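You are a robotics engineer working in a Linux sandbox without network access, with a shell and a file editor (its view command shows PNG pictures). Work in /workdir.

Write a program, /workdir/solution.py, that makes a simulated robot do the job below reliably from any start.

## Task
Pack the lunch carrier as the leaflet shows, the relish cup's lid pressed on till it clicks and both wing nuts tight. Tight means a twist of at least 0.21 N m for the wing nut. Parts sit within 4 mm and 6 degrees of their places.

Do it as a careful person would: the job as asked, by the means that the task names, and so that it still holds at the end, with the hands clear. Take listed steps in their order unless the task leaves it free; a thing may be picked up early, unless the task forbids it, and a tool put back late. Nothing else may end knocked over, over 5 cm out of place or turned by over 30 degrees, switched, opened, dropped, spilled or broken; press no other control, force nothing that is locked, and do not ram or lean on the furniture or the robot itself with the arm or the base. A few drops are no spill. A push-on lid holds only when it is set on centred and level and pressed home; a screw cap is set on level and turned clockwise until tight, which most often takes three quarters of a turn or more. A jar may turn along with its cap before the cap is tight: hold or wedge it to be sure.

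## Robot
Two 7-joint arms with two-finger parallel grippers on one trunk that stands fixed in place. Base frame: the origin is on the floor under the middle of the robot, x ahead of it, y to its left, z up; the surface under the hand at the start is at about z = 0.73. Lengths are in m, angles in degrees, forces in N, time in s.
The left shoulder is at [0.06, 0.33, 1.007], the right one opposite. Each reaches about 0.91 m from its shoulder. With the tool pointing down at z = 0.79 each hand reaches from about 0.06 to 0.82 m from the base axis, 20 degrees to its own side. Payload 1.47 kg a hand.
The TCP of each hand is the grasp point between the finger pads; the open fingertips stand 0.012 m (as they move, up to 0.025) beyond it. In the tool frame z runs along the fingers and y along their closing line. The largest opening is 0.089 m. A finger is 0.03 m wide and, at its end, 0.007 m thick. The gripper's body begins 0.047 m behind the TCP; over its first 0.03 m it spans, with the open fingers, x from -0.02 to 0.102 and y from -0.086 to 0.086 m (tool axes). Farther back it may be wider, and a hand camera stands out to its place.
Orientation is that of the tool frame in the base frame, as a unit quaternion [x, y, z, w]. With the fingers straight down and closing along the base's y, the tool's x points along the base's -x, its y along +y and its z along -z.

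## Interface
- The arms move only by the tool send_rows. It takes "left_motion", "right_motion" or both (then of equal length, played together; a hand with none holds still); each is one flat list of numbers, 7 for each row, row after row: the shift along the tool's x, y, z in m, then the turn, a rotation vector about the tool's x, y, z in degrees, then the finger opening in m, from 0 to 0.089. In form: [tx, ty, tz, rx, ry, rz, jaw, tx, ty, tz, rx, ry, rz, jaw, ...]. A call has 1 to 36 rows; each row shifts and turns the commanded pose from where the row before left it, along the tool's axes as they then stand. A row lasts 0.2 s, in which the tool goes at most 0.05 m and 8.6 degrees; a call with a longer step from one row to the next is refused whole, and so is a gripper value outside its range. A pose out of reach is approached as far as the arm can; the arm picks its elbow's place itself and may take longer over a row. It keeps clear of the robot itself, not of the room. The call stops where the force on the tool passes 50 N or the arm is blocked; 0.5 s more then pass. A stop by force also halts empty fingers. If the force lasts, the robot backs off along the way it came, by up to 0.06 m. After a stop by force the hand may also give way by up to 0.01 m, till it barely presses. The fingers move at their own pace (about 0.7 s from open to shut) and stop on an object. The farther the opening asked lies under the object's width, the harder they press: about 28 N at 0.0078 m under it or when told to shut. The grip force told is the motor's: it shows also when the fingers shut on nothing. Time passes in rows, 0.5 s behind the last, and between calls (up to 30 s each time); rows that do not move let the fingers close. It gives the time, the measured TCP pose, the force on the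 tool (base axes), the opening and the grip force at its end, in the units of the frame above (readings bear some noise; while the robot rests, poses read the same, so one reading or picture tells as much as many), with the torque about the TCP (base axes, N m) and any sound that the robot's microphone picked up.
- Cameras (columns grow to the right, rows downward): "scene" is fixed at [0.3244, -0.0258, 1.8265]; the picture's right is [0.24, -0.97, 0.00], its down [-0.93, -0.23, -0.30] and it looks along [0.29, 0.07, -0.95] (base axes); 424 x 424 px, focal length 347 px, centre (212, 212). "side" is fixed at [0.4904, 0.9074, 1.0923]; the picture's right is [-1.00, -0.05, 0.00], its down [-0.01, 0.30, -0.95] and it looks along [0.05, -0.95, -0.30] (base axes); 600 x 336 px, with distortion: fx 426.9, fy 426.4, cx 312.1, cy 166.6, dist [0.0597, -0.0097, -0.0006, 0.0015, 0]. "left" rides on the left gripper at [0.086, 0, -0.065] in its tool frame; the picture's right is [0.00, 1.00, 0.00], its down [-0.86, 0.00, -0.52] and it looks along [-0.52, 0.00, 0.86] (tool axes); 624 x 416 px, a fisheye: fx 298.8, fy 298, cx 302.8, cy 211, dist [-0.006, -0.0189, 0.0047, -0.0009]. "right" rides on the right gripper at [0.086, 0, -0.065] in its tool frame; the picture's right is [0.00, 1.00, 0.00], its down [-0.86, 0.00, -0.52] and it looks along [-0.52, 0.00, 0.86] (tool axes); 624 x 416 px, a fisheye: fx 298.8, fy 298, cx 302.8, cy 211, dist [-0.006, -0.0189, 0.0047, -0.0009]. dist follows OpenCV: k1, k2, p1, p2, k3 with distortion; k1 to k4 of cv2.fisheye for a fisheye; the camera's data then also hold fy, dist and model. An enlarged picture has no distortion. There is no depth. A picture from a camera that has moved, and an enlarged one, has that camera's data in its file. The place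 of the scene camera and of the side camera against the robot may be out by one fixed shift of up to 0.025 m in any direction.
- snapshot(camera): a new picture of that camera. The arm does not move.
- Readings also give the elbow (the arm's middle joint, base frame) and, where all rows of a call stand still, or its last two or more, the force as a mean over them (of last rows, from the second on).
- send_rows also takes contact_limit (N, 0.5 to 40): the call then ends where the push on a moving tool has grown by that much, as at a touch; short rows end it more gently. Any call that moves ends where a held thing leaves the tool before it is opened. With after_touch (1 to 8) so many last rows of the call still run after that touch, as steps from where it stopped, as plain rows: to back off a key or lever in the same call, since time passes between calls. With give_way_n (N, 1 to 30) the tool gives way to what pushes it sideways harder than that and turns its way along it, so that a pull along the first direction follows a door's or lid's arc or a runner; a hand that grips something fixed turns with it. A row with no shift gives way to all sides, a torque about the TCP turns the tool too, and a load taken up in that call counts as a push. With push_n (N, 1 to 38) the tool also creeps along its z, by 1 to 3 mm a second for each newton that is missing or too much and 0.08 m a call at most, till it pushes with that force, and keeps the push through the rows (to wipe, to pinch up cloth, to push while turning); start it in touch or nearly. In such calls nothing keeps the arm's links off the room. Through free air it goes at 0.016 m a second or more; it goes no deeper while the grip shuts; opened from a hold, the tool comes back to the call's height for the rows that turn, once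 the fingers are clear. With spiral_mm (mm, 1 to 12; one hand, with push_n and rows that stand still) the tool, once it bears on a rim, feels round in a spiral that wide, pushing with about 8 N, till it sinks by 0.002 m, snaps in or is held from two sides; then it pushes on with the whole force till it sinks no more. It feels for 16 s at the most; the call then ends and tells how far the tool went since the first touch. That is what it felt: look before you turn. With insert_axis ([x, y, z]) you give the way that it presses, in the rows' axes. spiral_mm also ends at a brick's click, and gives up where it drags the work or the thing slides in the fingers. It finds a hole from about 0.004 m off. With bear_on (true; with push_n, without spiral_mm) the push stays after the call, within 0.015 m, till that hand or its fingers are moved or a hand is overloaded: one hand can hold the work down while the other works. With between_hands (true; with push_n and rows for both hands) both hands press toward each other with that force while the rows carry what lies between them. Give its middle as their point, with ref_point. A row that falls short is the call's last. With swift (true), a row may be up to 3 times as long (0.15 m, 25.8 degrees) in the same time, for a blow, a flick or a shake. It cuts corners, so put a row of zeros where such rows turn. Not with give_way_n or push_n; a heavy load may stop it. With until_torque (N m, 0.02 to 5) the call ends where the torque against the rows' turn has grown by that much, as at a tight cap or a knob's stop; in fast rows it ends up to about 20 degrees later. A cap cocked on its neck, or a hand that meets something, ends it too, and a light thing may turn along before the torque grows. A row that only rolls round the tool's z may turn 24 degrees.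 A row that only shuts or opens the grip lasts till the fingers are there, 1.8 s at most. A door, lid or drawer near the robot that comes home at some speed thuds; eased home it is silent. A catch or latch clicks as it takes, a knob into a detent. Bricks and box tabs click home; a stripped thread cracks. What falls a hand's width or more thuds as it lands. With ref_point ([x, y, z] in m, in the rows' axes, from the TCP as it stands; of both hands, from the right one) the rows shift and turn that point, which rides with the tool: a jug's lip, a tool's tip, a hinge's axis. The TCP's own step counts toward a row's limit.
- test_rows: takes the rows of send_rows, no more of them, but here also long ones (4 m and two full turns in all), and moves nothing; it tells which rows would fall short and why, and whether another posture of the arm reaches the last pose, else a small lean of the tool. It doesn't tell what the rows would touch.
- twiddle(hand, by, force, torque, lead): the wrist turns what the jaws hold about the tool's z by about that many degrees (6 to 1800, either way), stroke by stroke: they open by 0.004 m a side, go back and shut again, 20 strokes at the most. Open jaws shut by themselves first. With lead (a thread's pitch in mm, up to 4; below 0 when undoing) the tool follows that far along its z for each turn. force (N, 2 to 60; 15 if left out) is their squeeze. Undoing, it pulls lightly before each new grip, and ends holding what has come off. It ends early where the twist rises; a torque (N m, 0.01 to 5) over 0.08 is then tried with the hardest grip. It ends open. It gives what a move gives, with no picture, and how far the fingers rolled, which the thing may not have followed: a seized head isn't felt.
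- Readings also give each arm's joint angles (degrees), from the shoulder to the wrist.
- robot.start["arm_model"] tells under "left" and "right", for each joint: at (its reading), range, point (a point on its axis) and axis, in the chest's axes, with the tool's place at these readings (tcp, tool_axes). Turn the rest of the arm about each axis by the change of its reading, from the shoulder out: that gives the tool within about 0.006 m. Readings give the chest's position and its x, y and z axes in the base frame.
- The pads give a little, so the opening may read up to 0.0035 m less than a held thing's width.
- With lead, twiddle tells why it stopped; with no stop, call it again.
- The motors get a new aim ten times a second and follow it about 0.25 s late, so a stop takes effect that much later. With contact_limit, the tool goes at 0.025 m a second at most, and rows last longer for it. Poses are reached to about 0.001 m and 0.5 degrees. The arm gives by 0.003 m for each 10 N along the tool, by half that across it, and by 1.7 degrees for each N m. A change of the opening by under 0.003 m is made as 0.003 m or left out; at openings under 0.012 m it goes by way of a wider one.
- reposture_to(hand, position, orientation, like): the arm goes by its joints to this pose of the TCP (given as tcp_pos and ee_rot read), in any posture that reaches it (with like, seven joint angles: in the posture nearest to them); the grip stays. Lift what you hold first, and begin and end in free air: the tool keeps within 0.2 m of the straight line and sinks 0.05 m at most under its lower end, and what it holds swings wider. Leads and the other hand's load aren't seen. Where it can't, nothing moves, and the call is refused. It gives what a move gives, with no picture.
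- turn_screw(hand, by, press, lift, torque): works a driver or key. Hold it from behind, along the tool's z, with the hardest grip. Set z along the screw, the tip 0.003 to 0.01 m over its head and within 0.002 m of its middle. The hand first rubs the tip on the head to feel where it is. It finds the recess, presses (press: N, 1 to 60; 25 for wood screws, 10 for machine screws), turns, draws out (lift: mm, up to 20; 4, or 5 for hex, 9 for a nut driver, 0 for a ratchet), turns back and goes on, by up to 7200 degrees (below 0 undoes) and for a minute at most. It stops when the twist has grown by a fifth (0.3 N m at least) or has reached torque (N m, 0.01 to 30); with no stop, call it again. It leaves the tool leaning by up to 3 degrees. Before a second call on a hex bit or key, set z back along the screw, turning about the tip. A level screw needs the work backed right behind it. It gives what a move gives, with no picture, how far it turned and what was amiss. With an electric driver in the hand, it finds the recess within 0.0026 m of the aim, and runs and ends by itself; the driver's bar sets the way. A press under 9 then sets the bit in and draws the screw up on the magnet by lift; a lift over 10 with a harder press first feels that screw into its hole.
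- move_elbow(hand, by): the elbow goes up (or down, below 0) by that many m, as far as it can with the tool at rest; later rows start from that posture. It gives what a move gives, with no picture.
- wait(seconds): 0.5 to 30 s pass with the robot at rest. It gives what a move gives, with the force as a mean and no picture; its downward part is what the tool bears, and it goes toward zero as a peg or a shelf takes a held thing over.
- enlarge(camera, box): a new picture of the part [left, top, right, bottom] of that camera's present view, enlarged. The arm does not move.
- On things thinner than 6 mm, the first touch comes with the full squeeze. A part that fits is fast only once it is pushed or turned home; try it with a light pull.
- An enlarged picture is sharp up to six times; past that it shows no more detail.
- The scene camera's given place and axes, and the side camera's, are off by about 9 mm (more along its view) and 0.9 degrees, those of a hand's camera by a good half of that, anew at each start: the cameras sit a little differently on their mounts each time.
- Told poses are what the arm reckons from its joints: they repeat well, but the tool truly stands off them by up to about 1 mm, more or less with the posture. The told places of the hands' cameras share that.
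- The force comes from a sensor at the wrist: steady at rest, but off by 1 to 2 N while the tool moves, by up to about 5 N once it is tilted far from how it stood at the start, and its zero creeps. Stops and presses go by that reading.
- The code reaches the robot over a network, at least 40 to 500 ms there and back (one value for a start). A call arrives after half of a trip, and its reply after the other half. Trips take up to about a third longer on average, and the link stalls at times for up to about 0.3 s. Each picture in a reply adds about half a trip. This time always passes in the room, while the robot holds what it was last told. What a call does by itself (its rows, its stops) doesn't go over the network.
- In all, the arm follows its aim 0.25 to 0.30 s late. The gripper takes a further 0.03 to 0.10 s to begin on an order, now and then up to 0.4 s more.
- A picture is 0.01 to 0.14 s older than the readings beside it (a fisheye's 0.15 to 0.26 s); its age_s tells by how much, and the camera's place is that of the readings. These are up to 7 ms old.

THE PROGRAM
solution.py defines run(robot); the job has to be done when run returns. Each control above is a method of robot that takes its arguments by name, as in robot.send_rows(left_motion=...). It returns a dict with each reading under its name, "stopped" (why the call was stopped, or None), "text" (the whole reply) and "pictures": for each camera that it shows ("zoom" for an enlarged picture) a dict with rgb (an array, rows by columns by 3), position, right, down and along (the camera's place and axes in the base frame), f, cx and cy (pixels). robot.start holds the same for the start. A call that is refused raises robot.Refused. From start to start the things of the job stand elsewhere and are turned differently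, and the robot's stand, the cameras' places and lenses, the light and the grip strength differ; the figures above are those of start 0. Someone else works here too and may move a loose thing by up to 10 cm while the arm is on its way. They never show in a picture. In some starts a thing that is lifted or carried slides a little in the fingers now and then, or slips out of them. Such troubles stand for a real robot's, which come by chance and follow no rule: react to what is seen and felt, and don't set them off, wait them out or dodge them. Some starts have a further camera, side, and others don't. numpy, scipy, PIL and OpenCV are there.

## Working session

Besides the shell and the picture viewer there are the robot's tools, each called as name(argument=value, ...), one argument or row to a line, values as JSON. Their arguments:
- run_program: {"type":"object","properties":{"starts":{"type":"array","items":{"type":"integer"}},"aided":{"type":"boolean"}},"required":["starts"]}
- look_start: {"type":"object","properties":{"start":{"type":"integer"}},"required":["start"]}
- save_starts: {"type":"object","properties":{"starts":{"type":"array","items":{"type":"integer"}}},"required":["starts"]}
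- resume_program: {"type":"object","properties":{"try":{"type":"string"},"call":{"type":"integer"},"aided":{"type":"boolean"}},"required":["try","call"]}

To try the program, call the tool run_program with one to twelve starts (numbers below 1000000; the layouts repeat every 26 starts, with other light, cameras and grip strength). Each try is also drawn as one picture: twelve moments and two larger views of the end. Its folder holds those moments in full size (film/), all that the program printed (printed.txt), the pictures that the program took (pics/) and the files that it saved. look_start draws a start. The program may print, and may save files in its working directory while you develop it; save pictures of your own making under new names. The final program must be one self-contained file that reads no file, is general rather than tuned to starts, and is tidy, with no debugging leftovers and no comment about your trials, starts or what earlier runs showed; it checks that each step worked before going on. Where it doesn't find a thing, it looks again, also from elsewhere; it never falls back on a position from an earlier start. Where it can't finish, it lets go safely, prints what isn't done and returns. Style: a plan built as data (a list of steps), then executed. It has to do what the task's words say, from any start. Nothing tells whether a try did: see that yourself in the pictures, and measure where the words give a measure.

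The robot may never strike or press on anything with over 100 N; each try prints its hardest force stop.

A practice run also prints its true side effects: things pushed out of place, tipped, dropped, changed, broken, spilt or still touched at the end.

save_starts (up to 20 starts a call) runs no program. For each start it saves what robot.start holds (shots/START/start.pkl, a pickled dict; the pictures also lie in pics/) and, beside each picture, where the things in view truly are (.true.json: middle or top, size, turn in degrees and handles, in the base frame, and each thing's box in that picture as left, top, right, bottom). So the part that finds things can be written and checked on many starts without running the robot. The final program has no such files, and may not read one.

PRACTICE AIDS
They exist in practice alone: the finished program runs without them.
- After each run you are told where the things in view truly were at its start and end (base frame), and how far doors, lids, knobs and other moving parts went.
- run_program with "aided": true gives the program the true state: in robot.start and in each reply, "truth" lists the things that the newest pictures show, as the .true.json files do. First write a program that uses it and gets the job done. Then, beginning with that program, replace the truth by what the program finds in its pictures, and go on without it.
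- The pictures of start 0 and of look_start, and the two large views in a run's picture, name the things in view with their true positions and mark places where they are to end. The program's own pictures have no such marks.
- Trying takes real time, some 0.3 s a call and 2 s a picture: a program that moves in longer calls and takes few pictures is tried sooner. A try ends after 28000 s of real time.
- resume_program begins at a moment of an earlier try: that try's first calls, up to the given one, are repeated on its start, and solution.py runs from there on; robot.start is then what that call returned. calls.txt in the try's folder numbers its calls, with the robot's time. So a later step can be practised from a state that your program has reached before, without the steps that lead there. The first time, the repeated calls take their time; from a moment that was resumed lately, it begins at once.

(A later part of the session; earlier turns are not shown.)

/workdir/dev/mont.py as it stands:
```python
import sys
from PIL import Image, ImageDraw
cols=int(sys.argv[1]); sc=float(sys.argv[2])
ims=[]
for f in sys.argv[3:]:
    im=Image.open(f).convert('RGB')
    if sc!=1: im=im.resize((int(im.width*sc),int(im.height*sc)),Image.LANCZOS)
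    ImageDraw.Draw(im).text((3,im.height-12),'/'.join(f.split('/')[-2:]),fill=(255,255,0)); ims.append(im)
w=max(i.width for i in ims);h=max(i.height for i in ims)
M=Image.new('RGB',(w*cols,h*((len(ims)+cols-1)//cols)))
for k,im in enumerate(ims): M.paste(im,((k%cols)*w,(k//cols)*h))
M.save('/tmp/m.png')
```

```bash
cd /workdir && sed -n 1,300p src/50_job*
```

```text
# ---------------------------------------------------------------- the job

LOOSE_PARTS = [FRAME, BLUE, YELLOW, GREEN, RED, HANDLE, PAN_LID, CUP, CUP_LID]
NUT_ENTRY = 4.6  # mm that a nut slips over the rod's tip before its thread takes
WING_OPENING, LAST_ROLL, FINAL_TURN = 0.016, 140, 70
TIGHT = 0.32  # N m, with a margin for the wrist sensor
SURVEY_SPOTS = [(0.62, 0.29), (0.62, 0.08), (0.62, 0.48), (0.52, 0.18), (0.52, 0.40), (0.68, 0.20)]


def hands_apart(A, B):
    """The least distance between two grippers."""
    points = carry(inv(A) @ B, HAND_SKIN)
    return min(solid.distance(points).min() for solid in BODY_SOLIDS + CAMERA_SOLIDS)


def backed_off(T):
    return shifted(T, 0.006 * Z - 0.08 * T[:3, 2])


def sits(part, T, seat):
    """Whether a part at the pose T is on its seat."""
    off = inv(seat) @ T
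    turned = len(part.marks) > 1 and abs(wrap(yaw_of(off), 180)) > 4
    return bool(np.linalg.norm(off[:2, 3]) < 3 * MM and abs(off[2, 3]) < 4 * MM and tilt_of(off) < 4 and not turned)


class Job:
    """places holds the pose of each part that is known, homes the pose that each part was first taken from.
    packed lists the parts that ride on the frame; aimed is the part on its way there, with its seat on the frame."""

    def __init__(self, robot):
        self.robot = robot
        self.hands = [Hand(robot, "left"), Hand(robot, "right")]
        self.places, self.homes, self.aimed = {}, {}, None
        self.found, self.packed, self.snug, self.fastened = [], [], [], []
        self.out, self.tried = [], []

    # Moving about.

    @property
    def ceiling(self):
        return TABLE_Z + (0.255 if HANDLE in self.packed else 0.222)

    def move(self, hand, goal):
        if hand not in self.out:
            self.out.append(hand)
        hand.go(hand.raised(hand.pose, self.ceiling), hand.raised(goal, self.ceiling))
        hand.lift_elbow()
        hand.go(goal)

    def travel(self, hand, goal):
        """Moves one hand, with the other out of the way."""
        for other in [h for h in self.out if h is not hand]:
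            self.park(other)
        self.move(hand, goal)

    def park(self, hand):
        self.move(hand, hand.posed(np.array([0.42, 0.48 * hand.outward, 1.03]), -Z, 0))
        self.out.remove(hand)

    def obstacles(self, without=()):
        return np.vstack([np.zeros((0, 3))] + [carry(T, part.skin) for part, T in self.places.items()
                                               if part not in without])

    def cramp(self, T, opening, obstacles, back=Z, margin=2 * MM):
        """How tight a fit it is for the hand to come to T from the direction back."""
        near = obstacles[np.linalg.norm(obstacles[:, :2] - T[:2, 3], axis=1) < 0.2]
        points = carry(inv(T), np.vstack([near - h * back for h in (0, 0.015, 0.04, 0.08)] + [[(9, 9, 9)]]))
        points = points[points[:, 2] < max(0.05, points[:, 2].min() + MM)]
        skin = carry(T, HAND_SKIN)
        room = min([s.distance(points).min() for s in finger_solids(opening) + BODY_SOLIDS + CAMERA_SOLIDS]
                   + [skin[:, 2].min() - BOARD_Z - 0.005])
        overreach = max(0, skin[:, 0].max() - max(0.8, T[0, 3] + 0.04)) / 0.015
        return np.inf if room < margin else max(0, 1 - room / 0.02) ** 2 * 4 + overreach

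    def easiest(self, hand, poses, opening, obstacles, rise, least=np.inf):
        """Of some tool poses, each to be reached from that much higher, the easiest: (effort, its index)."""
        strains, best = [max(hand.strain(T), hand.strain(shifted(T, rise * Z))) for T in poses], None
        for k in np.argsort(strains):
            if strains[k] < least and (effort := strains[k] + self.cramp(poses[k], opening, obstacles)) < least:
                least, best = effort, k
        return (np.inf, None) if best is None else (least, best)

    def choose(self, part, grips, goals, rise):
        """The hand and the grip that take the part from its place to one of the goals with least effort."""
        obstacles, at = self.obstacles(without=[part]), self.places[part]
        options, least, choice = grips(at), np.inf, None
        for g in options:
            g.cost += sum(p is part and gap(T, at @ g.at)[1] < 12 for p, T in self.tried)
        options = [(g.cost + hand.strain(at @ g.at), hand, g) for g in options for hand in self.hands]
        for cost, hand, g in sorted(options, key=lambda option: option[0]):
            if cost < least:
                cost = g.cost + self.easiest(hand, [at @ g.at], g.opening, obstacles, 0.03, least - g.cost)[0]
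            if cost < least:
                cost += self.easiest(hand, [goal @ g.at for goal in goals], g.opening, obstacles, rise, least - cost)[0]
            if cost < least:
                least, choice = cost, (hand, g)
        if choice is None:
            raise OutOfReach(f"there is no free way to take the {part.name}")
        return choice

    # Looking.

    def calibrate(self, hand):
        for y in (0.32, 0.2, 0.42, 0.26):
            hand.jaw = 0.05
            self.travel(hand, hand.posed(np.array([0.52, y * hand.outward, 1.0]), -Z, 0))
            mount, quality = find_mount([hand.zoom([180, 190, 430, 416])])
            if quality > 0.8:
                hand.mount = mount
                return
        raise Trouble(f"the {hand.side} camera does not show its fingers clearly")

    def overlook(self, hand, place):
        """A wide picture, nearly straight down, with the TCP at that place."""
        hand.jaw = WIDE_OPEN
        self.travel(hand, pose(place, rot(Y, -20) @ rot(X, 180)))
        return hand.wide()

    def survey(self, hand, where, parts):
        """Looks over the table from one place for those of the parts that are not known."""
        view = self.overlook(hand, (where[0], 0.03 + where[1] * hand.outward, 1.0))
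        view.screens = [(part, T) for part, T in self.places.items() if part in self.packed + NUTS]
        blobs = brass_blobs(view)[:5] if parts is NUTS else []
        for part in [p for p in parts if p not in self.places]:
            if part in NUTS:
                while blobs and part not in self.places:
                    blob = blobs.pop(0)
                    self.note(part, *nut_near(part, blob, self.look(hand, [blob], 0.03), 8))
            else:
                score, T = spot(part, view, TABLE_Z if part is FRAME else BOARD_Z)
                self.note(part, score if T is not None and abs(T[1, 3] - view.eye[1]) < 0.36 else 0, T)

    def note(self, part, score, T):
        if score > (0.45 if part is FRAME else 0.55) and all(
                np.linalg.norm((T - other)[:2, 3]) > 0.02 for other in self.places.values()):
            self.places[part] = T

    def locate(self, part):
        for where in SURVEY_SPOTS:
            for hand in sorted(self.hands, key=lambda h: h not in self.out):
                if part not in self.places:
                    self.survey(hand, where, NUTS if part in NUTS else LOOSE_PARTS)
        if part not in self.places:
            raise Trouble(f"the {part.name} is nowhere to be seen")
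        return self.places[part]

    def look(self, hand, points, margin=0.006):
        view = hand.look(points, margin)
        view.screens += [(part, self.places[part]) for part in self.packed]
        return view

    def measure(self, hand, part, guess, reach):
        """Fits a part from close by, within reach (mm) of a guess: (match, pose)."""
        view = self.look(hand, carry(guess, part.skin), reach * MM)
        fit = near_fit(part, guess, view, reach)
        return near_fit(part, guess, view, reach, any_yaw=True) if fit[0] < 0.55 and part in NUTS else fit

    def sight(self, hand, part, reach):
        score, T = self.measure(hand, part, self.places[part], reach)
        if score < 0.55:
            raise Trouble(f"the {part.name} is no longer where it was")
        self.places[part] = T
        return T

    def check_hold(self, hand):
        for reach in (3, 10):
            view = hand.look(carry(hand.pose @ hand.hold, hand.load.skin), (reach + 3) * MM)
            score, T = near_fit(hand.load, view.tool @ hand.hold, view, reach)
            if score > 0.5 and hand.grips_something:
                hand.hold = inv(view.tool) @ T
                return
        raise Trouble(f"the {hand.load.name} is not in the fingers as it was")

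    def vantage(self, hand, point, like):
        """A pose above everything, turned much as like is, from which the camera looks steeply down on a point."""
        options, around = [], point + 0.01 * grid(SIDES, SIDES, (-1, 0))
        for yaw, ahead, aside in grid((0, -30, 30, -60, 60, -100, 100, -140, 140, 180), (0.062, 0.1), (0, -0.045, 0.045)):
            T = pose(like[:3, 3], rot(Z, yaw) @ like[:3, :3])
            T = hand.raised(shifted(T, flat(point - carry(T, (ahead, aside, 0)))), self.ceiling)
            if hand.sees(T, around).all():
                slant = np.linalg.norm(unit(hand.lens(T).eye - point)[:2])
                options.append((hand.strain(T) / 3 + 2 * slant + abs(yaw) / 90, len(options), T))
        if not options or not np.isfinite(min(options)[0]):
            raise Trouble(f"the {hand.side} hand finds no place to look from")
        return min(options)[2]

    def sight_rod(self, hand, side, reach):
        tip = rod_tip(self.places[FRAME], side)
        view = self.look(hand, carry(tip, [(0, 0, 0), (0, 0, -0.02)]), (reach + 6) * MM)
        score, T = rod_near(tip, view, reach)
        if score < 0.38:
            raise Trouble("a rod is not where it was")
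        return side, view.eye, T[:3, 3]

    def side_of(self, nut):
        return np.sign(carry(inv(self.places[FRAME]), self.places[nut][:3, 3])[0])

    def move_carrier(self, frame):
        by = frame @ inv(self.places[FRAME])
        for part in [FRAME] + self.packed:
            self.places[part] = by @ self.places[part]
            if part in NUTS:
                self.places[part][:2, 3] = rod_tip(frame, self.side_of(part))[:2, 3]

    def follow(self, top, seen):
        """Moves the carrier as a whole so that its topmost part is where it was seen."""
        was = self.places[top]
        by = level(flat(seen[:3, 3]), wrap(yaw_of(seen) - yaw_of(was), 180)) @ pose(-flat(was[:3, 3]))
        self.move_carrier(by @ self.places[FRAME])

    def find_carrier(self):
        """Finds the carrier by the part that was last threaded on it."""
        hand = self.out[0]
        for ahead, aside in ((0, 0), (0, 0.08), (0, -0.08), (0.07, 0), (-0.07, 0)):
            x, y = self.places[FRAME][:2, 3]
            view = self.overlook(hand, (x - 0.05 + ahead, y + aside, 1.04))
            if self.check_landing(hand):
                return
            top = [part for part in [FRAME] + self.packed if part.period and part not in NUTS][-1]
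            for score, seen in (near_fit(top, self.places[top], view, 8), spot(top, view, self.places[top][2, 3])):
                if score > 0.35:
                    before = dict(self.places)
                    self.follow(top, seen)
                    score, seen = self.measure(hand, top, self.places[top], 3)
                    if score > 0.5:
                        return self.follow(top, seen)
                    self.places = before
        raise Trouble("the carrier is nowhere to be seen")

    def check_landing(self, hand):
        """Looks on the carrier for a part that got lost on its way there."""
        if not self.aimed or self.aimed[0] in self.places:
            return False
        part, seat = self.aimed[0], self.places[FRAME] @ self.aimed[1]
        score, T = self.measure(hand, part, seat, 5 if part in NUTS else 24)
        if score > 0.55:
            self.places[part] = T
            if sits(part, T, seat):
                self.pack(part)
        return score > 0.55

    def fit_frame(self, sightings):
        frame, miss = frame_from(self.places[FRAME], sightings)
        if miss > 0.8 * MM:
            raise Trouble("the rods do not stand where they should")
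        self.move_carrier(frame)

    def find_rods(self, hand, over):
        """Measures the frame by its rod tips, with the hand turned much as at the pose over."""
        sightings = []
        for side in sorted(SIDES, key=lambda s: carry(inv(over), rod_tip(self.places[FRAME], s)[:3, 3])[0]):
            self.travel(hand, self.vantage(hand, rod_tip(self.places[FRAME], side)[:3, 3], over))
            sightings.append(self.sight_rod(hand, side, 7))
        self.fit_frame(sightings)
        return side

    # Handling.

    def fetch(self, part, grips, goals, rise):
        """Takes up a part so that it can go to one of the goals; gives the hand and the index of that goal."""
        self.locate(part)
        for height, reach in ((0.09, 12), (0.03, 4)):
            hand, g = self.choose(part, grips, goals, rise)
            hand.jaw, over = g.opening, hand.drawn_in(shifted(self.places[part] @ g.at, height * Z))
            if np.less(gap(hand.pose, over), (0.1, 35)).all():
                hand.go(over)
            else:
                self.travel(hand, over)
            at = self.sight(hand, part, reach)
        self.tried.append((part, at @ g.at))
        hand.go(shifted(at @ g.at, 0.03 * Z))
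        if not hand.feel(at @ g.at, 5, stride=4 * MM):
            if gap(hand.pose, at @ g.at)[0] > 3 * MM:
                raise Trouble(f"the fingers met something on their way round the {part.name}")
            hand.go(shifted(hand.pose, 1.5 * MM * Z))
        hand.set_jaw(g.shut)
        self.homes.setdefault(part, at)
        hand.load, hand.hold, hand.grip = part, inv(hand.pose) @ self.places.pop(part), g
        for each in self.hands:
            each.heard.clear()
        hand.go(shifted(hand.pose, 0.025 * Z), stride=8 * MM)
        self.check_hold(hand)
        k = self.easiest(hand, [goal @ inv(hand.hold) for goal in goals], g.opening, self.obstacles(), rise)[1]
        if k is None:
            raise Trouble(f"the {part.name} lies awkwardly in the fingers")
        self.aimed = part, inv(self.places[FRAME]) @ goals[k]
        return hand, k

    def lower(self, hand, seated, asked, limit=5, stride=4 * MM, beyond=7 * MM):
        """Lowers a load till it rests with the tool at about the pose seated; where it catches before, tries beside."""
        for aside in 0.8 * MM * np.array([0 * X, 0 * X, X, -X, Y, -Y, 0 * X]):
            hand.feel(shifted(asked, -beyond * Z), limit, stride)
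            rise = (hand.pose - seated)[2, 3]
            if rise < 2.3 * MM:
                return
            asked = shifted(hand.line_up(shifted(seated, aside + (rise + 3 * MM) * Z), 0.6 * MM), -(rise + 3 * MM) * Z)
        raise Trouble(f"the {hand.load.name} does not go down to its seat")
```

```bash
cd /workdir && sed -n 301,600p src/50_job*; cat src/60_plan*; cat dev/hooks.py dev/x9.py dev/t.sh dev/lib.py dev/vs.py
```

```text
    def let_go(self, hand):
        """Opens the fingers and draws them off the part."""
        self.places[hand.load], hand.load = hand.pose @ hand.hold, None
        hand.set_jaw(hand.grip.opening)
        hand.go(hand.drawn_in(shifted(hand.pose, 0.04 * Z)), stride=0.012)

    def put_down(self, hand, place):
        """Sets what a hand holds down on the table or a board, at about that pose."""
        T = place @ inv(hand.hold)
        self.travel(hand, hand.drawn_in(shifted(T, 0.06 * Z)))
        hand.feel(shifted(T, -0.015 * Z), 3, stride=3 * MM)
        self.let_go(hand)

    def bring_near(self, nut):
        """Moves a nut that lies far out to where a pan stood."""
        at = self.places[nut]
        rise = (BOARD_Z - carry(at, nut.skin)[:, 2].min()) * Z
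        goals = [shifted(at, flat((self.homes[pan] - at)[:3, 3]) + rise) for pan in (BLUE, YELLOW, GREEN, RED)]
        hand, k = self.fetch(nut, end_grips, goals, 0.03)
        self.homes[nut], self.aimed = goals[k], None
        self.put_down(hand, goals[k])

    def check_seat(self, hand, part, seat):
        if not sits(part, self.sight(hand, part, 3), seat):
            raise Trouble(f"the {part.name} does not sit as it should")
        self.pack(part)

    def pack(self, part):
        self.places[part], self.aimed = levelled(self.places[part]), None
        self.packed.append(part)

    def free_hands(self):
        """Takes the hands off the work, putting back whatever they still carry."""
        for hand in self.out[::-1]:
            hand.rest()
            hand.aim = hand.told
            if hand.load and hand.grips_something:
                hand.feel(hand.raised(hand.pose, self.ceiling), 12, stride=5 * MM)
                self.put_down(hand, self.homes[hand.load])
            elif hand.pose[2, 3] < self.ceiling:
                if hand.grips_something:
                    hand.set_jaw(hand.read("opening") + 0.012)
                hand.load = None
                hand.go(hand.drawn_in(backed_off(hand.pose)), stride=8 * MM)
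            hand.load = None

    def retire(self):
        self.free_hands()
        for hand in self.out[::-1]:
            self.park(hand)

    # The steps.

    def take_stock(self, frame):
        """With the hands free, looks anew for the loose parts and the carrier."""
        self.free_hands()
        self.places = {part: T for part, T in self.places.items() if part in [frame] + self.packed}
        for hand in self.hands:
            if hand.mount is CAMERA_MOUNT:
                self.calibrate(hand)
            self.survey(hand, SURVEY_SPOTS[0], LOOSE_PARTS)
        self.locate(frame)
        self.find_carrier()
        self.found.append(frame)

    def thread_on(self, part, grips, height):
        """Lowers a part over both rods till its foot is that high (mm) on the frame."""
        seats = [level(height * MM * Z, yaw) for yaw in (0, 180)]
        entry = (ROD_TOP - height) * MM - part.marks[0, 2]

        def tool(rise):
            return shifted(self.places[FRAME] @ seats[k], rise * Z) @ inv(hand.hold)

        hand, k = self.fetch(part, grips, [self.locate(FRAME) @ seat for seat in seats], entry + 0.025)
        near = self.find_rods(hand, tool(entry))
        self.travel(hand, hand.raised(tool(entry), self.ceiling))
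        self.check_hold(hand)
        if not hand.feel(tool(entry + 0.011), 5, stride=5 * MM):
            raise Trouble(f"the {part.name} met something over the rods")
        asked = hand.line_up(tool(entry + 0.005), 0.7 * MM)
        if not hand.feel(shifted(asked, -0.017 * Z), 3, stride=1 * MM):
            raise Trouble(f"the {part.name} does not go over the rods")
        self.sight_rod(hand, near, 2)
        self.lower(hand, tool(0), shifted(asked, -(entry + 0.005) * Z))
        self.let_go(hand)
        self.check_seat(hand, part, self.places[FRAME] @ seats[k])

    def set_on(self, part, grips, support, height):
        """Sets a round part on the middle of another, with its foot that much (mm) higher than the other's."""
        def seat():
            return level(self.places[support][:3, 3] + height * MM * Z, 20 * k)

        def tool(rise):
            return shifted(seat(), rise * Z) @ inv(hand.hold)

        goals = [level(self.places[support][:3, 3] + height * MM * Z, yaw) for yaw in range(0, 360, 20)]
        hand, k = self.fetch(part, grips, goals, 0.04)
        self.travel(hand, hand.drawn_in(tool(0.07)))
        self.sight(hand, support, 8)
        hand.go(tool(0.04), tool(0.025))
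        self.check_hold(hand)
        self.sight(hand, support, 2)
        asked = hand.line_up(tool(0.012), 0.5 * MM)
        self.lower(hand, tool(0), shifted(asked, -0.012 * Z), 3, 1 * MM)
        self.let_go(hand)
        self.check_seat(hand, part, seat())

    def press_home(self, lid):
        """Presses on the middle of a lid till it is heard to click."""
        hand, g = self.choose(lid, fingertip_presses(11.1), [self.places[lid]], 0.03)

        def tool(rise):
            return shifted(levelled(self.places[lid]), rise * Z) @ g.at

        def clicked():
            return any(word in sound for h in self.hands for sound in h.heard for word in ("snap", "click"))

        hand.jaw, self.aimed = 0, (lid, inv(self.places[FRAME]) @ self.places[lid])
        self.packed.remove(lid)
        self.travel(hand, tool(0.04))
        self.sight(hand, lid, 4)
        hand.line_up(tool(0.005), 1 * MM)
        hand.bear_on(tool(0), 40, until=clicked)
        hand.go(tool(0.04), stride=8 * MM)
        if not clicked():
            raise Trouble(f"the {lid.name} does not click")
        self.check_seat(hand, lid, self.places[lid])
        self.fastened.append(lid)

    def two_views(self, hand, point, near):
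        """Two poses close to the pose near from which the camera sees a point from different sides."""
        obstacles, around, options = self.obstacles(), point + 0.005 * grid(SIDES, SIDES, (-1, 1)), []
        for shift in grid(span(0.03, 0.015), span(0.03, 0.015), (0, 0.015)):
            T = shifted(near, shift)
            if hand.sees(T, around).all():
                effort = hand.strain(T) + self.cramp(T, hand.grip.opening, obstacles)
                options.append((T, hand.lens(T).eye - point, effort))
        pairs = [(a[2] + b[2] + 60 / (1 + angle_between(a[1], b[1])), a[0], b[0])
                 for a, b in itertools.combinations(options, 2)]
        effort, *poses = min(pairs, key=lambda pair: pair[0], default=[np.inf])
        if not np.isfinite(effort):
            raise Trouble(f"the {hand.side} hand finds no place to look from")
        return poses

    def start_nut(self, nut):
        """Sets a nut on a free rod, so deep that the thread keeps it."""
        taken = [self.side_of(other) for other in NUTS if other in self.packed]
        seats = [level(np.array([side * ROD_X, 0, ROD_TOP - NUT_ENTRY]) * MM, yaw)
                 for side in SIDES if side not in taken for yaw in range(0, 360, 15)]

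        def tool(rise):
            return shifted(self.places[FRAME] @ seats[k], rise * Z) @ inv(hand.hold)

        goals = [self.places[FRAME] @ seat for seat in seats]
        try:
            hand, k = self.fetch(nut, wing_grips, goals, 0.03)
        except OutOfReach:
            self.bring_near(nut)
            hand, k = self.fetch(nut, wing_grips, goals, 0.03)
        side, sightings = np.sign(seats[k][0, 3]), []
        self.travel(hand, hand.raised(tool(0.03), self.ceiling))
        for T in self.two_views(hand, rod_tip(self.places[FRAME], side)[:3, 3], tool(0.025)):
            if not (hand.feel(shifted(T, 0.01 * Z), 6, stride=5 * MM) and hand.feel(T, 6, stride=5 * MM)):
                raise Trouble(f"the {hand.side} hand met something beside the rod")
            sightings.append(self.sight_rod(hand, side, 5))
        self.fit_frame(sightings)
        hand.go(tool(0.025), stride=8 * MM)
        self.check_hold(hand)
        asked = hand.line_up(tool(0.009), 0.4 * MM)
        self.lower(hand, tool(0), shifted(asked, -0.009 * Z), 3, 1 * MM, beyond=2 * MM)
        self.let_go(hand)
        self.check_seat(hand, nut, self.places[FRAME] @ seats[k])

    def wing_poses(self, hand, nut):
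        """The poses in which a hand holds a nut on its rod with room to turn it, the most room first."""
        at = levelled(self.places[nut])
        poses = [at @ g.at for g in face_grips(at)]
        return sorted([T for T in poses if -LAST_ROLL <= hand.roll(T) < LAST_ROLL - FINAL_TURN], key=hand.roll)

    def take_wings(self, hand, nut, like):
        """From just over a nut on its rod, measures it and closes the fingers on its wings."""
        at = levelled(self.sight(hand, nut, 5))
        T = min([at @ g.at for g in face_grips(at)], key=lambda T: gap(T, like)[1])
        asked = hand.line_up(shifted(T, 0.011 * Z), 0.9 * MM)
        if not hand.feel(shifted(asked, -0.011 * Z), 5):
            raise Trouble(f"the fingers met something on their way round the {nut.name}")
        hand.set_jaw(0)
        if not 2 * MM < hand.read("opening") < 7 * MM:
            raise Trouble(f"the fingers do not lie on the wings of the {nut.name}")
        return inv(hand.pose) @ at

    def leave_wings(self, hand, nut, hold):
        self.places[nut] = hand.pose @ hold
        hand.set_jaw(WING_OPENING)
        hand.go(shifted(hand.pose, 0.02 * Z), stride=8 * MM)

    def run_down(self, nut):
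        """Spins a nut down, half a turn at a time, till it meets the handle."""
        hand = min(self.hands, key=lambda h: h.strain(h.posed(self.places[nut][:3, 3] + 0.055 * Z, -Z, 0)))
        hand.jaw = WING_OPENING
        self.travel(hand, shifted(self.wing_poses(hand, nut)[0], 0.02 * Z))
        strokes = []
        while len(strokes) < 20 and strokes.count(False) < 3:
            hold = self.take_wings(hand, nut, hand.pose)
            strokes.append(hand.roll_by(min(180, LAST_ROLL - hand.roll(hand.pose)), 10, until_torque=0.13))
            self.leave_wings(hand, nut, hold)
            if not strokes[-1] and (self.places[nut] - self.places[FRAME])[2, 3] < (ROD_TOP - NUT_ENTRY - 2.5) * MM:
                self.snug.append(nut)
                return self.find_carrier()
            hand.roll_by(hand.roll(self.wing_poses(hand, nut)[0]) - hand.roll(hand.pose), 20)
        raise Trouble(f"the {nut.name} does not come down on the handle")

    def pair_for(self, nut):
        """The hand that turns a nut and its pose; the other hand and a pose in which it bears on the pan lid."""
        lid = level(self.places[PAN_LID][:3, 3], yaw_of(self.places[FRAME]))
        presses, options = [lid @ T for T in leaning_presses()], []
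        obstacles = self.obstacles(without=[PAN_LID, RED, CUP, CUP_LID])
        for turner, holder in itertools.permutations(self.hands):
            strains = [holder.strain(T) + holder.strain(backed_off(T)) for T in presses]
            for turning in self.wing_poses(turner, nut):
                options += [(turner.strain(turning) + strain / 2, turner, turning, holder, T)
                            for strain, T in zip(strains, presses)]
        least, choice = np.inf, None
        for effort, turner, turning, holder, T in sorted(options, key=lambda option: option[0]):
            if effort < least:
                apart = np.linalg.norm(turner.bones(turning)[:, None] - holder.bones(T), axis=2).min()
                effort += max(0, 0.22 - apart) / 0.03 if apart > 0.14 else np.inf
            if effort < least:
                room = min(hands_apart(turning @ turn(Z, a), T) for a in (0, FINAL_TURN / 2, FINAL_TURN))
                effort += max(0, 0.05 - room) / 0.015 if room > 0.02 else np.inf
            for rise in (0.006, 0):
                if effort < least:
                    effort += self.cramp(shifted(T, rise * Z), 0, obstacles, -T[:3, 2], 7 * MM) / 2
            if effort < least:
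                least, choice = effort, (turner, turning, holder, T)
        if choice is None:
            raise Trouble(f"the hands find no room to turn the {nut.name} and hold the carrier")
        return choice

    def held_stroke(self, nut):
        """Turns a nut on, with the other hand holding the carrier down, as far as there is room; True once tight."""
        turner, turning, holder, press = self.pair_for(nut)
        turner.jaw, holder.jaw = WING_OPENING, 0
        self.travel(turner, shifted(turning, 0.02 * Z))
        self.sight(turner, nut, 5)
        self.move(holder, backed_off(press))
        if not holder.feel(shifted(press, 0.006 * Z), 5, stride=5 * MM):
            raise Trouble(f"the {holder.side} hand met something over the pan lid")
        holder.bear_on(press, 14)
        turner.rest()
        zero, twists = turner.read("wrist_torque")[2], [0, 0]
        hold = self.take_wings(turner, nut, turning)
        while (sorted(twists)[-2] < TIGHT and turner.roll(turner.pose) < LAST_ROLL
               and hands_apart(turner.pose @ turn(Z, 5), press) > 0.015):
            turner.roll_by(5, 2.5)
            twists.append(turner.read("wrist_torque")[2] - zero)
        self.leave_wings(turner, nut, hold)
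        holder.go(shifted(press, 0.006 * Z), backed_off(press), stride=8 * MM)
        self.park(holder)
        return sorted(twists)[-2] >= TIGHT

    def tighten(self, nut):
        for _ in range(4):
            tight = self.held_stroke(nut)
            self.find_carrier()
            if tight:
                return self.fastened.append(nut)
        raise Trouble(f"the {nut.name} turns on without getting tight")


# ---------------------------------------------------------------- the plan

@dataclass(eq=False)
class Step:
    """action(job, part, *details) has worked once the part is in the job's list that outcome names."""

    text: str
    action: object
    part: Shape
    outcome: str = "packed"
    details: tuple = ()

    def done(self, job):
        return self.part in getattr(job, self.outcome)


PLAN = [
    Step("look over the table and find the frame", Job.take_stock, FRAME, "found"),
    Step("thread the blue pan on the rods", Job.thread_on, BLUE, details=(wall_grips, 6)),
    Step("thread the yellow pan on the rods", Job.thread_on, YELLOW, details=(wall_grips, 44)),
    Step("thread the green pan on the rods", Job.thread_on, GREEN, details=(wall_grips, 82)),
    Step("thread the red pan on the rods", Job.thread_on, RED, details=(wall_grips, 120)),
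    Step("set the relish cup in the red pan", Job.set_on, CUP, details=(round_grips(8, 46, 4, 3), RED, 8)),
    Step("set the lid on the relish cup", Job.set_on, CUP_LID, details=(round_grips(3, 53, 4, 3), CUP, 16)),
    Step("press the relish cup's lid home", Job.press_home, CUP_LID, "fastened"),
    Step("set the pan lid on the red pan", Job.set_on, PAN_LID, details=(round_grips(11, 24.8, 8, 10), RED, 36.5)),
    Step("thread the handle on the rods", Job.thread_on, HANDLE, details=(wood_grips, 154)),
    Step("set the first wing nut on a rod", Job.start_nut, NUTS[0]),
    Step("spin the first wing nut down", Job.run_down, NUTS[0], "snug"),
    Step("set the second wing nut on the other rod", Job.start_nut, NUTS[1]),
    Step("spin the second wing nut down", Job.run_down, NUTS[1], "snug"),
    Step("tighten the first wing nut", Job.tighten, NUTS[0], "fastened"),
    Step("tighten the second wing nut", Job.tighten, NUTS[1], "fastened"),
]

ATTEMPTS = 5


def run(robot):
    """Carries out the first step that is not done, again and again; after a trouble that is the look round."""
    job, failures = Job(robot), []
    while step := next((step for step in PLAN if not step.done(job)), None):
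        try:
            step.action(job, step.part, *step.details)
        except (Trouble, robot.Refused) as trouble:
            print(f"Could not {step.text}: {trouble}.")
            failures.append(step)
            job.found.clear()
            if failures.count(step) == ATTEMPTS:
                break
    for _ in range(ATTEMPTS):
        try:
            job.retire()
            break
        except (Trouble, robot.Refused) as trouble:
            print(f"Could not take the hands away: {trouble}.")
    undone = [step.text for step in PLAN[1:] if not step.done(job)]
    print(f"Not done: {'; '.join(undone)}." if undone else "The carrier is packed and both wing nuts are tight.")


import pickle, time as _time
np.set_printoptions(suppress=True,precision=1,linewidth=220)
LOG=[]; CALLS=[]; LAST={'clock':0,'truth':[]}
def P6(T): return f"{T[:3,3]*1000} y{yaw_of(T):.1f} t{tilt_of(T):.1f}"
def V6(T): return untwist(T)*[1e3,1e3,1e3,57.3,57.3,57.3]
class Spy:
    def __init__(s,r): s.r=r; s.start=r.start; s.Refused=r.Refused; s.n=0
    def __getattr__(s,k):
        f=getattr(s.r,k)
        def g(**a):
            r=f(**a); s.n+=1; LAST['n']=s.n
            if 'clock' in r: LAST['clock']=r['clock']
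            if k not in('enlarge','snapshot','test_rows'):
                side='left' if 'left_motion' in a or a.get('hand')=='left' else 'right' if 'right_motion' in a or a.get('hand')=='right' else LAST.get('side','left'); LAST['side']=side
                CALLS.append(f"{s.n} {r['clock']:.1f} {k} {side[0]} rows{len(a.get(side+'_motion',[]))//7} { {x:y for x,y in a.items() if 'motion' not in x} } "+' '.join(f"{x[0:3]}={r[side+'_'+x]}" for x in('tcp_pos','ee_rot','force','wrist_torque','opening','grasp_force','joint angles'))+f" {r['stopped'] or ''}")
            if r.get('truth'): LAST['truth']=r['truth']
            snd=[l for l in r.get('text','').split('\n') if any(w in l.lower() for w in('sound','click','thud','heard','crack'))]
            if snd: say('SOUND',[x[:200] for x in snd],[k for k in r if 'sound' in k])
            if r.get('stopped'): say('stop:',r['stopped'][:110]) if 'as much as was asked' not in r['stopped'] else 0
            return r
        return g
TRACE=[]
def say(*a): TRACE.append(f"[{LAST.get('n',0)} {LAST['clock']:.0f}s] "+' '.join(str(x) for x in a))
_print=print
def print(*a): say('>>>',*a); _print(f"[{LAST.get('n',0)} {LAST['clock']:.0f}s]",*a)
_view=Hand.view
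def _v(self,picture):
    v=_view(self,picture); v.rec=dict(n=LAST.get('n',0),side=self.side,picture=picture,mount=self.mount,opening=v.opening,fits={},truth=LAST['truth'],hold=self.hold); LOG.append(v.rec); return v
Hand.view=_v
_match=match
def match(shape,T,views):
    q=_match(shape,T,views)
    for v in views:
        if hasattr(v,'rec') and q>=v.rec['fits'].get(shape.name,(-1,))[0]-(1 if len(views)>1 else 0): v.rec['fits'][shape.name]=(q,T,v.project(carry(T,seen_outline(shape,T,v)[:,:3])))
    return q
def dump():
    open('log.txt','w').write('\n'.join(CALLS)); open('trace.txt','w').write('\n'.join(TRACE)+'\n')
    for r in LOG:
        im=r['picture']['rgb'].copy(); y=14
        for name,(q,T,px) in r['fits'].items():
            if q>.3:
                for u,v in px: cv2.circle(im,(int(round(u)),int(round(v))),1,(0,255,255),-1)
            cv2.putText(im,f"{name} {q:.2f}",(3,y+14),0,.5,(255,255,0)); y+=14
        cv2.putText(im,f"#{r['n']} {r['side']}",(3,14),0,.5,(255,255,0))
        cv2.imwrite(f"v{r['n']:04d}.jpg",im[...,::-1])
        r['picture']=dict(r['picture'],rgb=cv2.imencode('.jpg',r['picture']['rgb'],[cv2.IMWRITE_JPEG_QUALITY,97,cv2.IMWRITE_JPEG_SAMPLING_FACTOR,cv2.IMWRITE_JPEG_SAMPLING_FACTOR_444])[1])
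    pickle.dump(LOG,open('views.pkl','wb'))
def st(h,tag=''):
    say(tag,h.side[0],P6(h.pose),'lag',V6(inv(h.aim)@h.told)[:3],'F',h.read('force'),'M',np.array2string(h.read('wrist_torque'),precision=2),'jaw',round(float(h.read('opening'))*1000,1),h.read('grasp_force'))

def trace(cls,name,after):
    f=getattr(cls,name)
    def g(self,*a,**k):
        r=f(self,*a,**k); after(self,r,*a,**k); return r
    setattr(cls,name,g)
def tr(name):
    c=[t for t in LAST['truth'] if all(w in t['name'] for w in name.split())]
    return [(np.round(np.array(t['centre'])*1000,1).tolist(),t.get('yaw'),t.get('tilt')) for t in c]
trace(Job,'check_hold',lambda j,r,h: say('hold vs plan',V6(h.grip.at@h.hold),f"q{LOG[-1]['fits'].get(h.load.name,[0])[0]:.2f}",'jaw',round(float(h.read('opening'))*1000,1),h.read('grasp_force')))
trace(Job,'choose',lambda j,r,part,*a: say('==',part.name,r[0].side,'grip',P6(r[1].at),'at',P6(j.places[part])))
trace(Job,'fit_frame',lambda j,r,S: say('frame',P6(j.places[FRAME]),'miss %.2f'%(frame_from(j.places[FRAME],S)[1]*1000)))
trace(Job,'sight',lambda j,r,h,part,reach: say('sight',part.name,P6(r),f"q{LOG[-1]['fits'].get(part.name,[0])[0]:.2f}"))
trace(Hand,'line_up',lambda h,r,goal,tol: say('lined',(h.pose-goal)[:3,3]*1000,'asked',(r-goal)[:3,3]*1000))
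trace(Hand,'feel',lambda h,r,*a,**k: say('feel',r,'load' if h.load else 'tool',P6(h.pose@h.hold if h.load else h.pose),'F',h.read('force')))
import base64,zlib
def checkpoint(job,tag):
    names={p:p.name for p in LOOSE_PARTS+NUTS}
    d=dict(places={names[p]:T for p,T in job.places.items()},packed=[names[p] for p in job.packed],out=[h.side for h in job.out],snug=[names[p] for p in job.snug],fastened=[names[p] for p in job.fastened],
           homes={names[p]:T for p,T in job.homes.items()},found=[names[p] for p in job.found],aimed=job.aimed and (names[job.aimed[0]],job.aimed[1]),tried=[(names[p],T) for p,T in job.tried],
           hands=[{k:v for k,v in vars(h).items() if k in('state','bias','mount','jaw','aim','hold','heard')}|dict(load=h.load and h.load.name,grip=getattr(h,'grip',None) and vars(h.grip)) for h in job.hands],
           start={k:v for k,v in job.robot.start.items() if k not in('pictures','truth')},
           pics={s:dict(job.robot.start['pictures'][s]) for s in('left','right')},n=LAST['n'])
    for h in d['hands']: h['state']={k:v for k,v in h['state'].items() if k not in('pictures','truth')}
    for s in d['pics']: d['pics'][s]['rgb']=d['pics'][s]['rgb']*0
    d['uncalibrated']=[h.side for h in job.hands if h.mount is CAMERA_MOUNT]
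    open(f"ck_{LAST['n']}.txt",'w').write("CK='"+base64.b64encode(zlib.compress(pickle.dumps(d))).decode()+"'\n"); say('checkpoint',tag,LAST['n'])
def restore(robot):
    d=pickle.loads(zlib.decompress(base64.b64decode(CK))); parts={p.name:p for p in LOOSE_PARTS+NUTS}
    robot=Spy(robot); robot.start=dict(d['start'],pictures=d['pics']); robot.n=LAST['n']=d['n']; job=Job(robot)
    job.places={parts[n]:T for n,T in d['places'].items()}; job.packed=[parts[n] for n in d['packed']]
    for h,v in zip(job.hands,d['hands']):
        vars(h).update(v); h.load=parts.get(v['load']); h.grip=v['grip'] and Grip(**({'shut':0.02,'cost':0}|{k:x for k,x in v['grip'].items() if k!='width'}))
        if h.side in d.get('out',[d.get('busy')]): job.out.append(h)
    job.snug=[parts[n] for n in d.get('snug',[])]; job.fastened=[parts[n] for n in d.get('fastened',[])]
    job.homes={parts[n]:T for n,T in d.get('homes',{}).items()}; job.found=[parts[n] for n in d.get('found',['frame'])]
    job.aimed=d.get('aimed') and (parts[d['aimed'][0]],d['aimed'][1]); job.tried=[(parts[n],T) for n,T in d.get('tried',[])]
    return job
trace(Hand,'bear_on',lambda h,r,*a,**k: st(h,'bearing'))
trace(Hand,'roll_by',lambda h,r,deg,step,**k: st(h,f'rolled {deg:.0f} {r}') if step<15 else 0)
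trace(Job,'sight_rod',lambda j,r,h,side,reach: say('rod',r[2]*1000,'was',rod_tip(j.places[FRAME],side)[:3,3]*1000,f"q{LOG[-1]['fits'].get('rod',[0])[0]:.2f}"))
trace(Job,'follow',lambda j,r,top,seen: say('follow',top.name,P6(seen),f"q{LOG[-1]['fits'].get(top.name,[0])[0]:.2f}",'frame',P6(j.places[FRAME])))
trace(Job,'survey',lambda j,r,h,where,parts: say('survey',h.side[0],where,' '.join(f'{k}:{v[0]:.2f}' for k,v in LOG[-1]['fits'].items()),'known',len(j.places)))
trace(Job,'pair_for',lambda j,r,nut: say('pair',r[0].side,P6(r[1]),'holder',P6(r[3])))


_run=run
def _wrap(step):
    f=step.action
    def g(job,*a):
        say('####',step.text)
        try: f(job,*a)
        finally: checkpoint(job,step.text)
    step.action=g
for _s in PLAN: _wrap(_s)
def run(robot):
    t0=_time.time()
    try:
        if 'CK' in globals():
            job=restore(robot); globals()['Job']=lambda r: job; _run(job.robot)
        else: _run(Spy(robot))
    finally:
        say('real time',round(_time.time()-t0),'cpu',round(_time.process_time())); dump()
#!/bin/bash
# t.sh RUN lo hi [width]
awk -F'[[ ]' -v a=$2 -v b=$3 '$2>=a && $2<=b' /workdir/runs/$1/trace.txt | grep -v checkpoint | cut -c1-${4:-170}
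import glob,pickle,sys,time
from PIL import Image, ImageDraw
for f in sorted(glob.glob('/workdir/src/*.py')): exec(compile(open(f).read(),f,'exec'))
np.set_printoptions(suppress=True,linewidth=200,precision=2)
def draw(view,P,col=(0,255,255),im=None):
    if im is None: im=view.rgb.copy()
    for u,v in view.project(P[:,:3]):
        if abs(u)<1e4 and abs(v)<1e4: cv2.circle(im,(int(round(u)),int(round(v))),1,col,-1)
    return im
def sheet(ims,cols,sc=1,labels=None,out='/tmp/m.png'):
    ims=[Image.fromarray(i) for i in ims]
    if sc!=1: ims=[i.resize((int(i.width*sc),int(i.height*sc)),Image.LANCZOS) for i in ims]
    w=max(i.width for i in ims);h=max(i.height for i in ims)
    M=Image.new('RGB',(w*cols,h*((len(ims)+cols-1)//cols)))
    for k,im in enumerate(ims):
        if labels: ImageDraw.Draw(im).text((3,3),str(labels[k]),fill=(255,255,0))
        M.paste(im,((k%cols)*w,(k//cols)*h))
    M.save(out)
def load(run):
    out={}
    for r in pickle.load(open(f'/workdir/runs/{run}/views.pkl','rb')):
        p=dict(r['picture'],rgb=cv2.imdecode(r['picture']['rgb'],1)); v=View(p,r['mount'],r['opening']); v.rec=r; out[r['n']]=v
    return out
def P6(T): return f"{(T[:3,3]*1000).round(2)} y{yaw_of(T):.2f} t{tilt_of(T):.1f}"
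def V6(T): return untwist(T)*[1e3,1e3,1e3,57.3,57.3,57.3]
import sys,glob,subprocess
run=sys.argv[1]; lo,hi=int(sys.argv[2]),int(sys.argv[3]); cols=sys.argv[4] if len(sys.argv)>4 else '4'; sc=sys.argv[5] if len(sys.argv)>5 else '0.75'
fs=[f for f in sorted(glob.glob(f'/workdir/runs/{run}/v[0-9]*.jpg')) if lo<=int(f[-8:-4])<=hi]
print([f[-8:-4] for f in fs]); subprocess.run(['python','/workdir/dev/mont.py',cols,sc]+fs)
```

```bash
cd /workdir && for s in 100 101 102 103 104 105; do echo "== $s"; grep -E '>>>|SOUND' runs/029_start$s/trace.txt | cut -c1-190; done
```

```text
== 100
[299 443s] SOUND ['heard: snap'] []
[404 590s] >>> Could not set the first wing nut on a rod: the first wing nut is not in the fingers as it was.
[448 668s] >>> Could not set the first wing nut on a rod: the right hand finds no place to look from.
[1049 1634s] >>> The carrier is packed and both wing nuts are tight.
== 101
[297 426s] SOUND ['heard: snap'] []
[644 979s] >>> Could not set the second wing nut on the other rod: a rod is not where it was.
[706 1114s] >>> Could not set the second wing nut on the other rod: a rod is not where it was.
[766 1246s] >>> Could not set the second wing nut on the other rod: a rod is not where it was.
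[826 1376s] >>> Could not set the second wing nut on the other rod: a rod is not where it was.
[1204 1967s] >>> Could not tighten the second wing nut: the second wing nut is no longer where it was.
[1286 2092s] >>> The carrier is packed and both wing nuts are tight.
== 102
[142 222s] >>> Could not thread the green pan on the rods: the green pan is not in the fingers as it was.
[367 563s] SOUND ['heard: snap'] []
[432 661s] SOUND ['heard: thud'] []
[432 661s] >>> Could not thread the handle on the rods: the right arm was stopped: stopped in row 7 (right hand): the held thing left the tool; the commanded pose is now the measured one.
[513 798s] >>> Could not thread the handle on the rods: the handle is nowhere to be seen.
[592 935s] >>> Could not thread the handle on the rods: the handle is nowhere to be seen.
[671 1075s] >>> Could not thread the handle on the rods: the handle is nowhere to be seen.
[751 1214s] >>> Could not thread the handle on the rods: the handle is nowhere to be seen.
[753 1220s] >>> Not done: thread the handle on the rods; set the first wing nut on a rod; spin the first wing nut down; set the second wing nut on the other rod; spin the second wing nut dow
== 103
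[315 541s] SOUND ['heard: snap'] []
[423 716s] >>> Could not set the first wing nut on a rod: the first wing nut is not in the fingers as it was.
[875 1528s] >>> Could not tighten the first wing nut: the first wing nut is no longer where it was.
[900 1573s] >>> Could not tighten the first wing nut: the first wing nut is no longer where it was.
[1002 1761s] >>> The carrier is packed and both wing nuts are tight.
== 104
[289 517s] SOUND ['heard: snap'] []
[403 709s] >>> Could not set the first wing nut on a rod: the first wing nut is not in the fingers as it was.
[455 820s] >>> Could not set the first wing nut on a rod: a rod is not where it was.
[1022 1878s] >>> The carrier is packed and both wing nuts are tight.
== 105
[166 274s] >>> Could not thread the yellow pan on the rods: the yellow pan does not go down to its seat.
[222 387s] >>> Could not thread the yellow pan on the rods: the yellow pan does not go over the rods.
[392 672s] >>> Could not set the relish cup in the red pan: the left arm was stopped: stopped in row 4 (left hand): the held thing left the tool; the commanded pose is now the measured one.
[422 736s] >>> Could not set the relish cup in the red pan: the left arm was stopped: stopped in row 4 (left hand): the held thing left the tool; the commanded pose is now the measured one.
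[458 802s] >>> Could not set the relish cup in the red pan: the relish cup is not in the fingers as it was.
[459 804s] >>> Could not look over the table and find the frame: the left arm was stopped: stopped in row 1 (left hand): the held thing left the tool; the commanded pose is now the measured 
[565 991s] SOUND ['heard: snap'] []
[684 1177s] >>> Could not set the first wing nut on a rod: a rod is not where it was.
[743 1297s] >>> Could not set the first wing nut on a rod: a rod is not where it was.
[805 1422s] >>> Could not set the first wing nut on a rod: a rod is not where it was.
[808 1439s] SOUND ['heard: thud'] []
[808 1439s] >>> Could not look over the table and find the frame: the right arm was stopped: stopped in row 7 (right hand): the held thing left the tool; the commanded pose is now the measur
[842 1499s] >>> Could not set the first wing nut on a rod: the first wing nut is no longer where it was.
[895 1605s] >>> Could not set the first wing nut on a rod: a rod is not where it was.
[897 1617s] SOUND ['heard: thud'] []
[897 1617s] >>> Could not take the hands away: the right arm was stopped: stopped in row 14 (right hand): the held thing left the tool; the commanded pose is now the measured one.
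[898 1618s] SOUND ['heard: thud, thud, thud'] []
[901 1626s] >>> Not done: set the first wing nut on a rod; spin the first wing nut down; set the second wing nut on the other rod; spin the second wing nut down; tighten the first wing nut; 
```

```bash
cd /workdir && dev/t.sh 029_start100 385 470; echo; dev/t.sh 029_start103 410 440; echo;  dev/t.sh 029_start104 390 460; python dev/mont.py 3 1 runs/029_start100/v040[0-4].jpg runs/029_start103/v042[0-3].jpg runs/029_start104/v040[0-3].jpg
```

```text
[388 565s] survey r (0.62, 0.29) second wing nut:0.88 known 11
[388 565s] == first wing nut right grip [ 2.1 19.8 20. ] y-90.0 t90.0 at [ 705.8 -332.7  737.4] y-20.9 t86.7
[393 577s] sight first wing nut [ 704.3 -330.5  745.1] y-19.4 t90.1 q0.86
[393 577s] == first wing nut right grip [ 5.8 17.8 20. ] y-90.0 t90.0 at [ 704.3 -330.5  745.1] y-19.4 t90.1
[397 582s] sight first wing nut [ 704.1 -330.4  745. ] y-19.5 t89.9 q0.85
[399 585s] feel True tool [ 698.  -349.6  764.3] y70.8 t179.5 F [-0.8 -0.4  0.6]
[400 587s] stop: stopped in row 1 (right hand): the held thing left the tool; the commanded pose is now the measured one
[404 590s] >>> Could not set the first wing nut on a rod: the first wing nut is not in the fingers as it was.
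[404 590s] #### look over the table and find the frame
[412 605s] survey l (0.62, 0.29)  known 9
[419 615s] survey r (0.62, 0.29)  known 9
[423 620s] follow handle [535.6  10.3 884.1] y113.7 t0.6 q0.60 frame [535.9  10.3 729.9] y114.2 t0.0
[424 620s] follow handle [535.6  10.2 883.9] y113.7 t0.6 q0.71 frame [536.   10.3 729.9] y114.3 t0.0
[424 620s] #### set the first wing nut on a rod
[430 628s] survey r (0.62, 0.29) second wing nut:0.89 known 11
[430 628s] == first wing nut right grip [ 5.9 18.  20. ] y-90.0 t90.0 at [ 704.7 -331.   742.7] y-19.1 t90.2
[435 640s] sight first wing nut [ 703.6 -330.7  744.6] y-19.5 t89.9 q0.83
[435 640s] == first wing nut right grip [ 5.7 17.5 20. ] y-90.0 t90.0 at [ 703.6 -330.7  744.6] y-19.5 t89.9
[438 644s] sight first wing nut [ 703.5 -330.6  745. ] y-19.8 t90.9 q0.79
[440 648s] feel True tool [ 696.6 -349.6  763.3] y-109.8 t179.2 F [-0.1 -0.4  0.1]
[444 652s] hold vs plan [-0.  -0.7 -0.3 -0.7 -0.1 -0.6] q0.85 jaw 31.6 19.7
[448 668s] >>> Could not set the first wing nut on a rod: the right hand finds no place to look from.
[448 668s] #### look over the table and find the frame
[453 673s] feel True load [ 565.9  -56.6 1023. ] y-140.7 t0.1 F [-3.1  1.  -0.8]
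[457 691s] feel False load [ 704.7 -330.7  744.8] y-19.3 t89.9 F [-1.1 -0.7  0. ]
[465 705s] survey l (0.62, 0.29)  known 9

[412 700s] sight first wing nut [ 796.4 -259.4  744.7] y-108.7 t89.9 q0.81
[412 700s] == first wing nut right grip [ 5.9 19.2  6.5] y90.0 t97.1 at [ 796.4 -259.4  744.7] y-108.7 t89.9
[415 704s] sight first wing nut [ 796.3 -259.8  744.5] y-108.5 t89.9 q0.79
[417 710s] feel True tool [ 791.2 -257.4  767.1] y-16.0 t172.9 F [ 0.   0.  -0.5]
[423 716s] >>> Could not set the first wing nut on a rod: the first wing nut is not in the fingers as it was.
[423 716s] #### look over the table and find the frame
[430 732s] survey l (0.62, 0.29)  known 9
[436 742s] survey r (0.62, 0.29)  known 9
[440 749s] follow handle [544.3  87.9 886.1] y104.6 t0.7 q0.62 frame [544.7  86.4 729.4] y104.4 t0.0

[392 692s] sight first wing nut [ 717.3 -368.2  744.7] y38.3 t89.5 q0.81
[392 692s] == first wing nut right grip [-5.7 17.6 20. ] y-90.0 t90.0 at [ 717.3 -368.2  744.7] y38.3 t89.5
[396 700s] sight first wing nut [ 717.5 -368.   744.7] y38.1 t89.7 q0.76
[398 704s] feel True tool [ 729.7 -384.8  765.6] y128.2 t179.2 F [-0.3  0.2  0.3]
[403 709s] >>> Could not set the first wing nut on a rod: the first wing nut is not in the fingers as it was.
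[403 709s] #### look over the table and find the frame
[411 729s] survey l (0.62, 0.29)  known 9
[417 739s] survey r (0.62, 0.29)  known 9
[421 745s] follow handle [587.3 -31.7 885.8] y83.9 t0.5 q0.62 frame [586.9 -30.9 730.4] y83.9 t0.0
[422 745s] follow handle [586.8 -31.6 885.2] y83.8 t0.9 q0.74 frame [586.4 -30.8 730.4] y83.9 t0.0
[422 745s] #### set the first wing nut on a rod
[428 753s] survey r (0.62, 0.29) second wing nut:0.80 known 11
[428 753s] == first wing nut right grip [-5.7 17.6 20. ] y-90.0 t90.0 at [ 719.5 -366.1  743.4] y38.4 t89.8
[433 770s] sight first wing nut [ 719.4 -366.8  744.3] y37.8 t89.5 q0.80
[433 770s] == first wing nut right grip [-5.7 17.5 20. ] y-90.0 t90.0 at [ 719.4 -366.8  744.3] y37.8 t89.5
[437 777s] sight first wing nut [ 719.5 -366.8  744.6] y37.8 t89.7 q0.74
[439 781s] feel True tool [ 731.2 -382.7  763.2] y128.1 t179.7 F [-0.3 -0.2  0. ]
[444 787s] hold vs plan [ 0.1 -0.2 -0.1  0.3 -0.1  0.1] q0.78 jaw 31.2 22.0
[448 810s] feel True load [548.9 -89.7 975.6] y158.7 t0.3 F [-0.4 -1.1 -1.2]
[449 811s] feel True load [549.  -89.8 965.9] y158.9 t0.2 F [-0.5 -1.2 -1. ]
[451 812s] rod [ 578.5 -105.2  930.3] was [ 578.5 -104.4  930.4] q0.57
[452 817s] feel True load [608.9 -90.4 975.6] y158.9 t0.2 F [-0.6 -1.2 -1.2]
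[453 818s] feel True load [609.  -90.3 966.1] y158.9 t0.2 F [-0.5 -1.2 -1.1]
[455 820s] >>> Could not set the first wing nut on a rod: a rod is not where it was.
[455 820s] #### look over the table and find the frame
[456 826s] feel True load [ 609.3  -90.  1077.4] y158.8 t0.3 F [-0.6 -1.1 -1.1]
[460 846s] feel False load [ 717.6 -369.   744.5] y37.9 t89.5 F [-0.4  0.   0.4]
```

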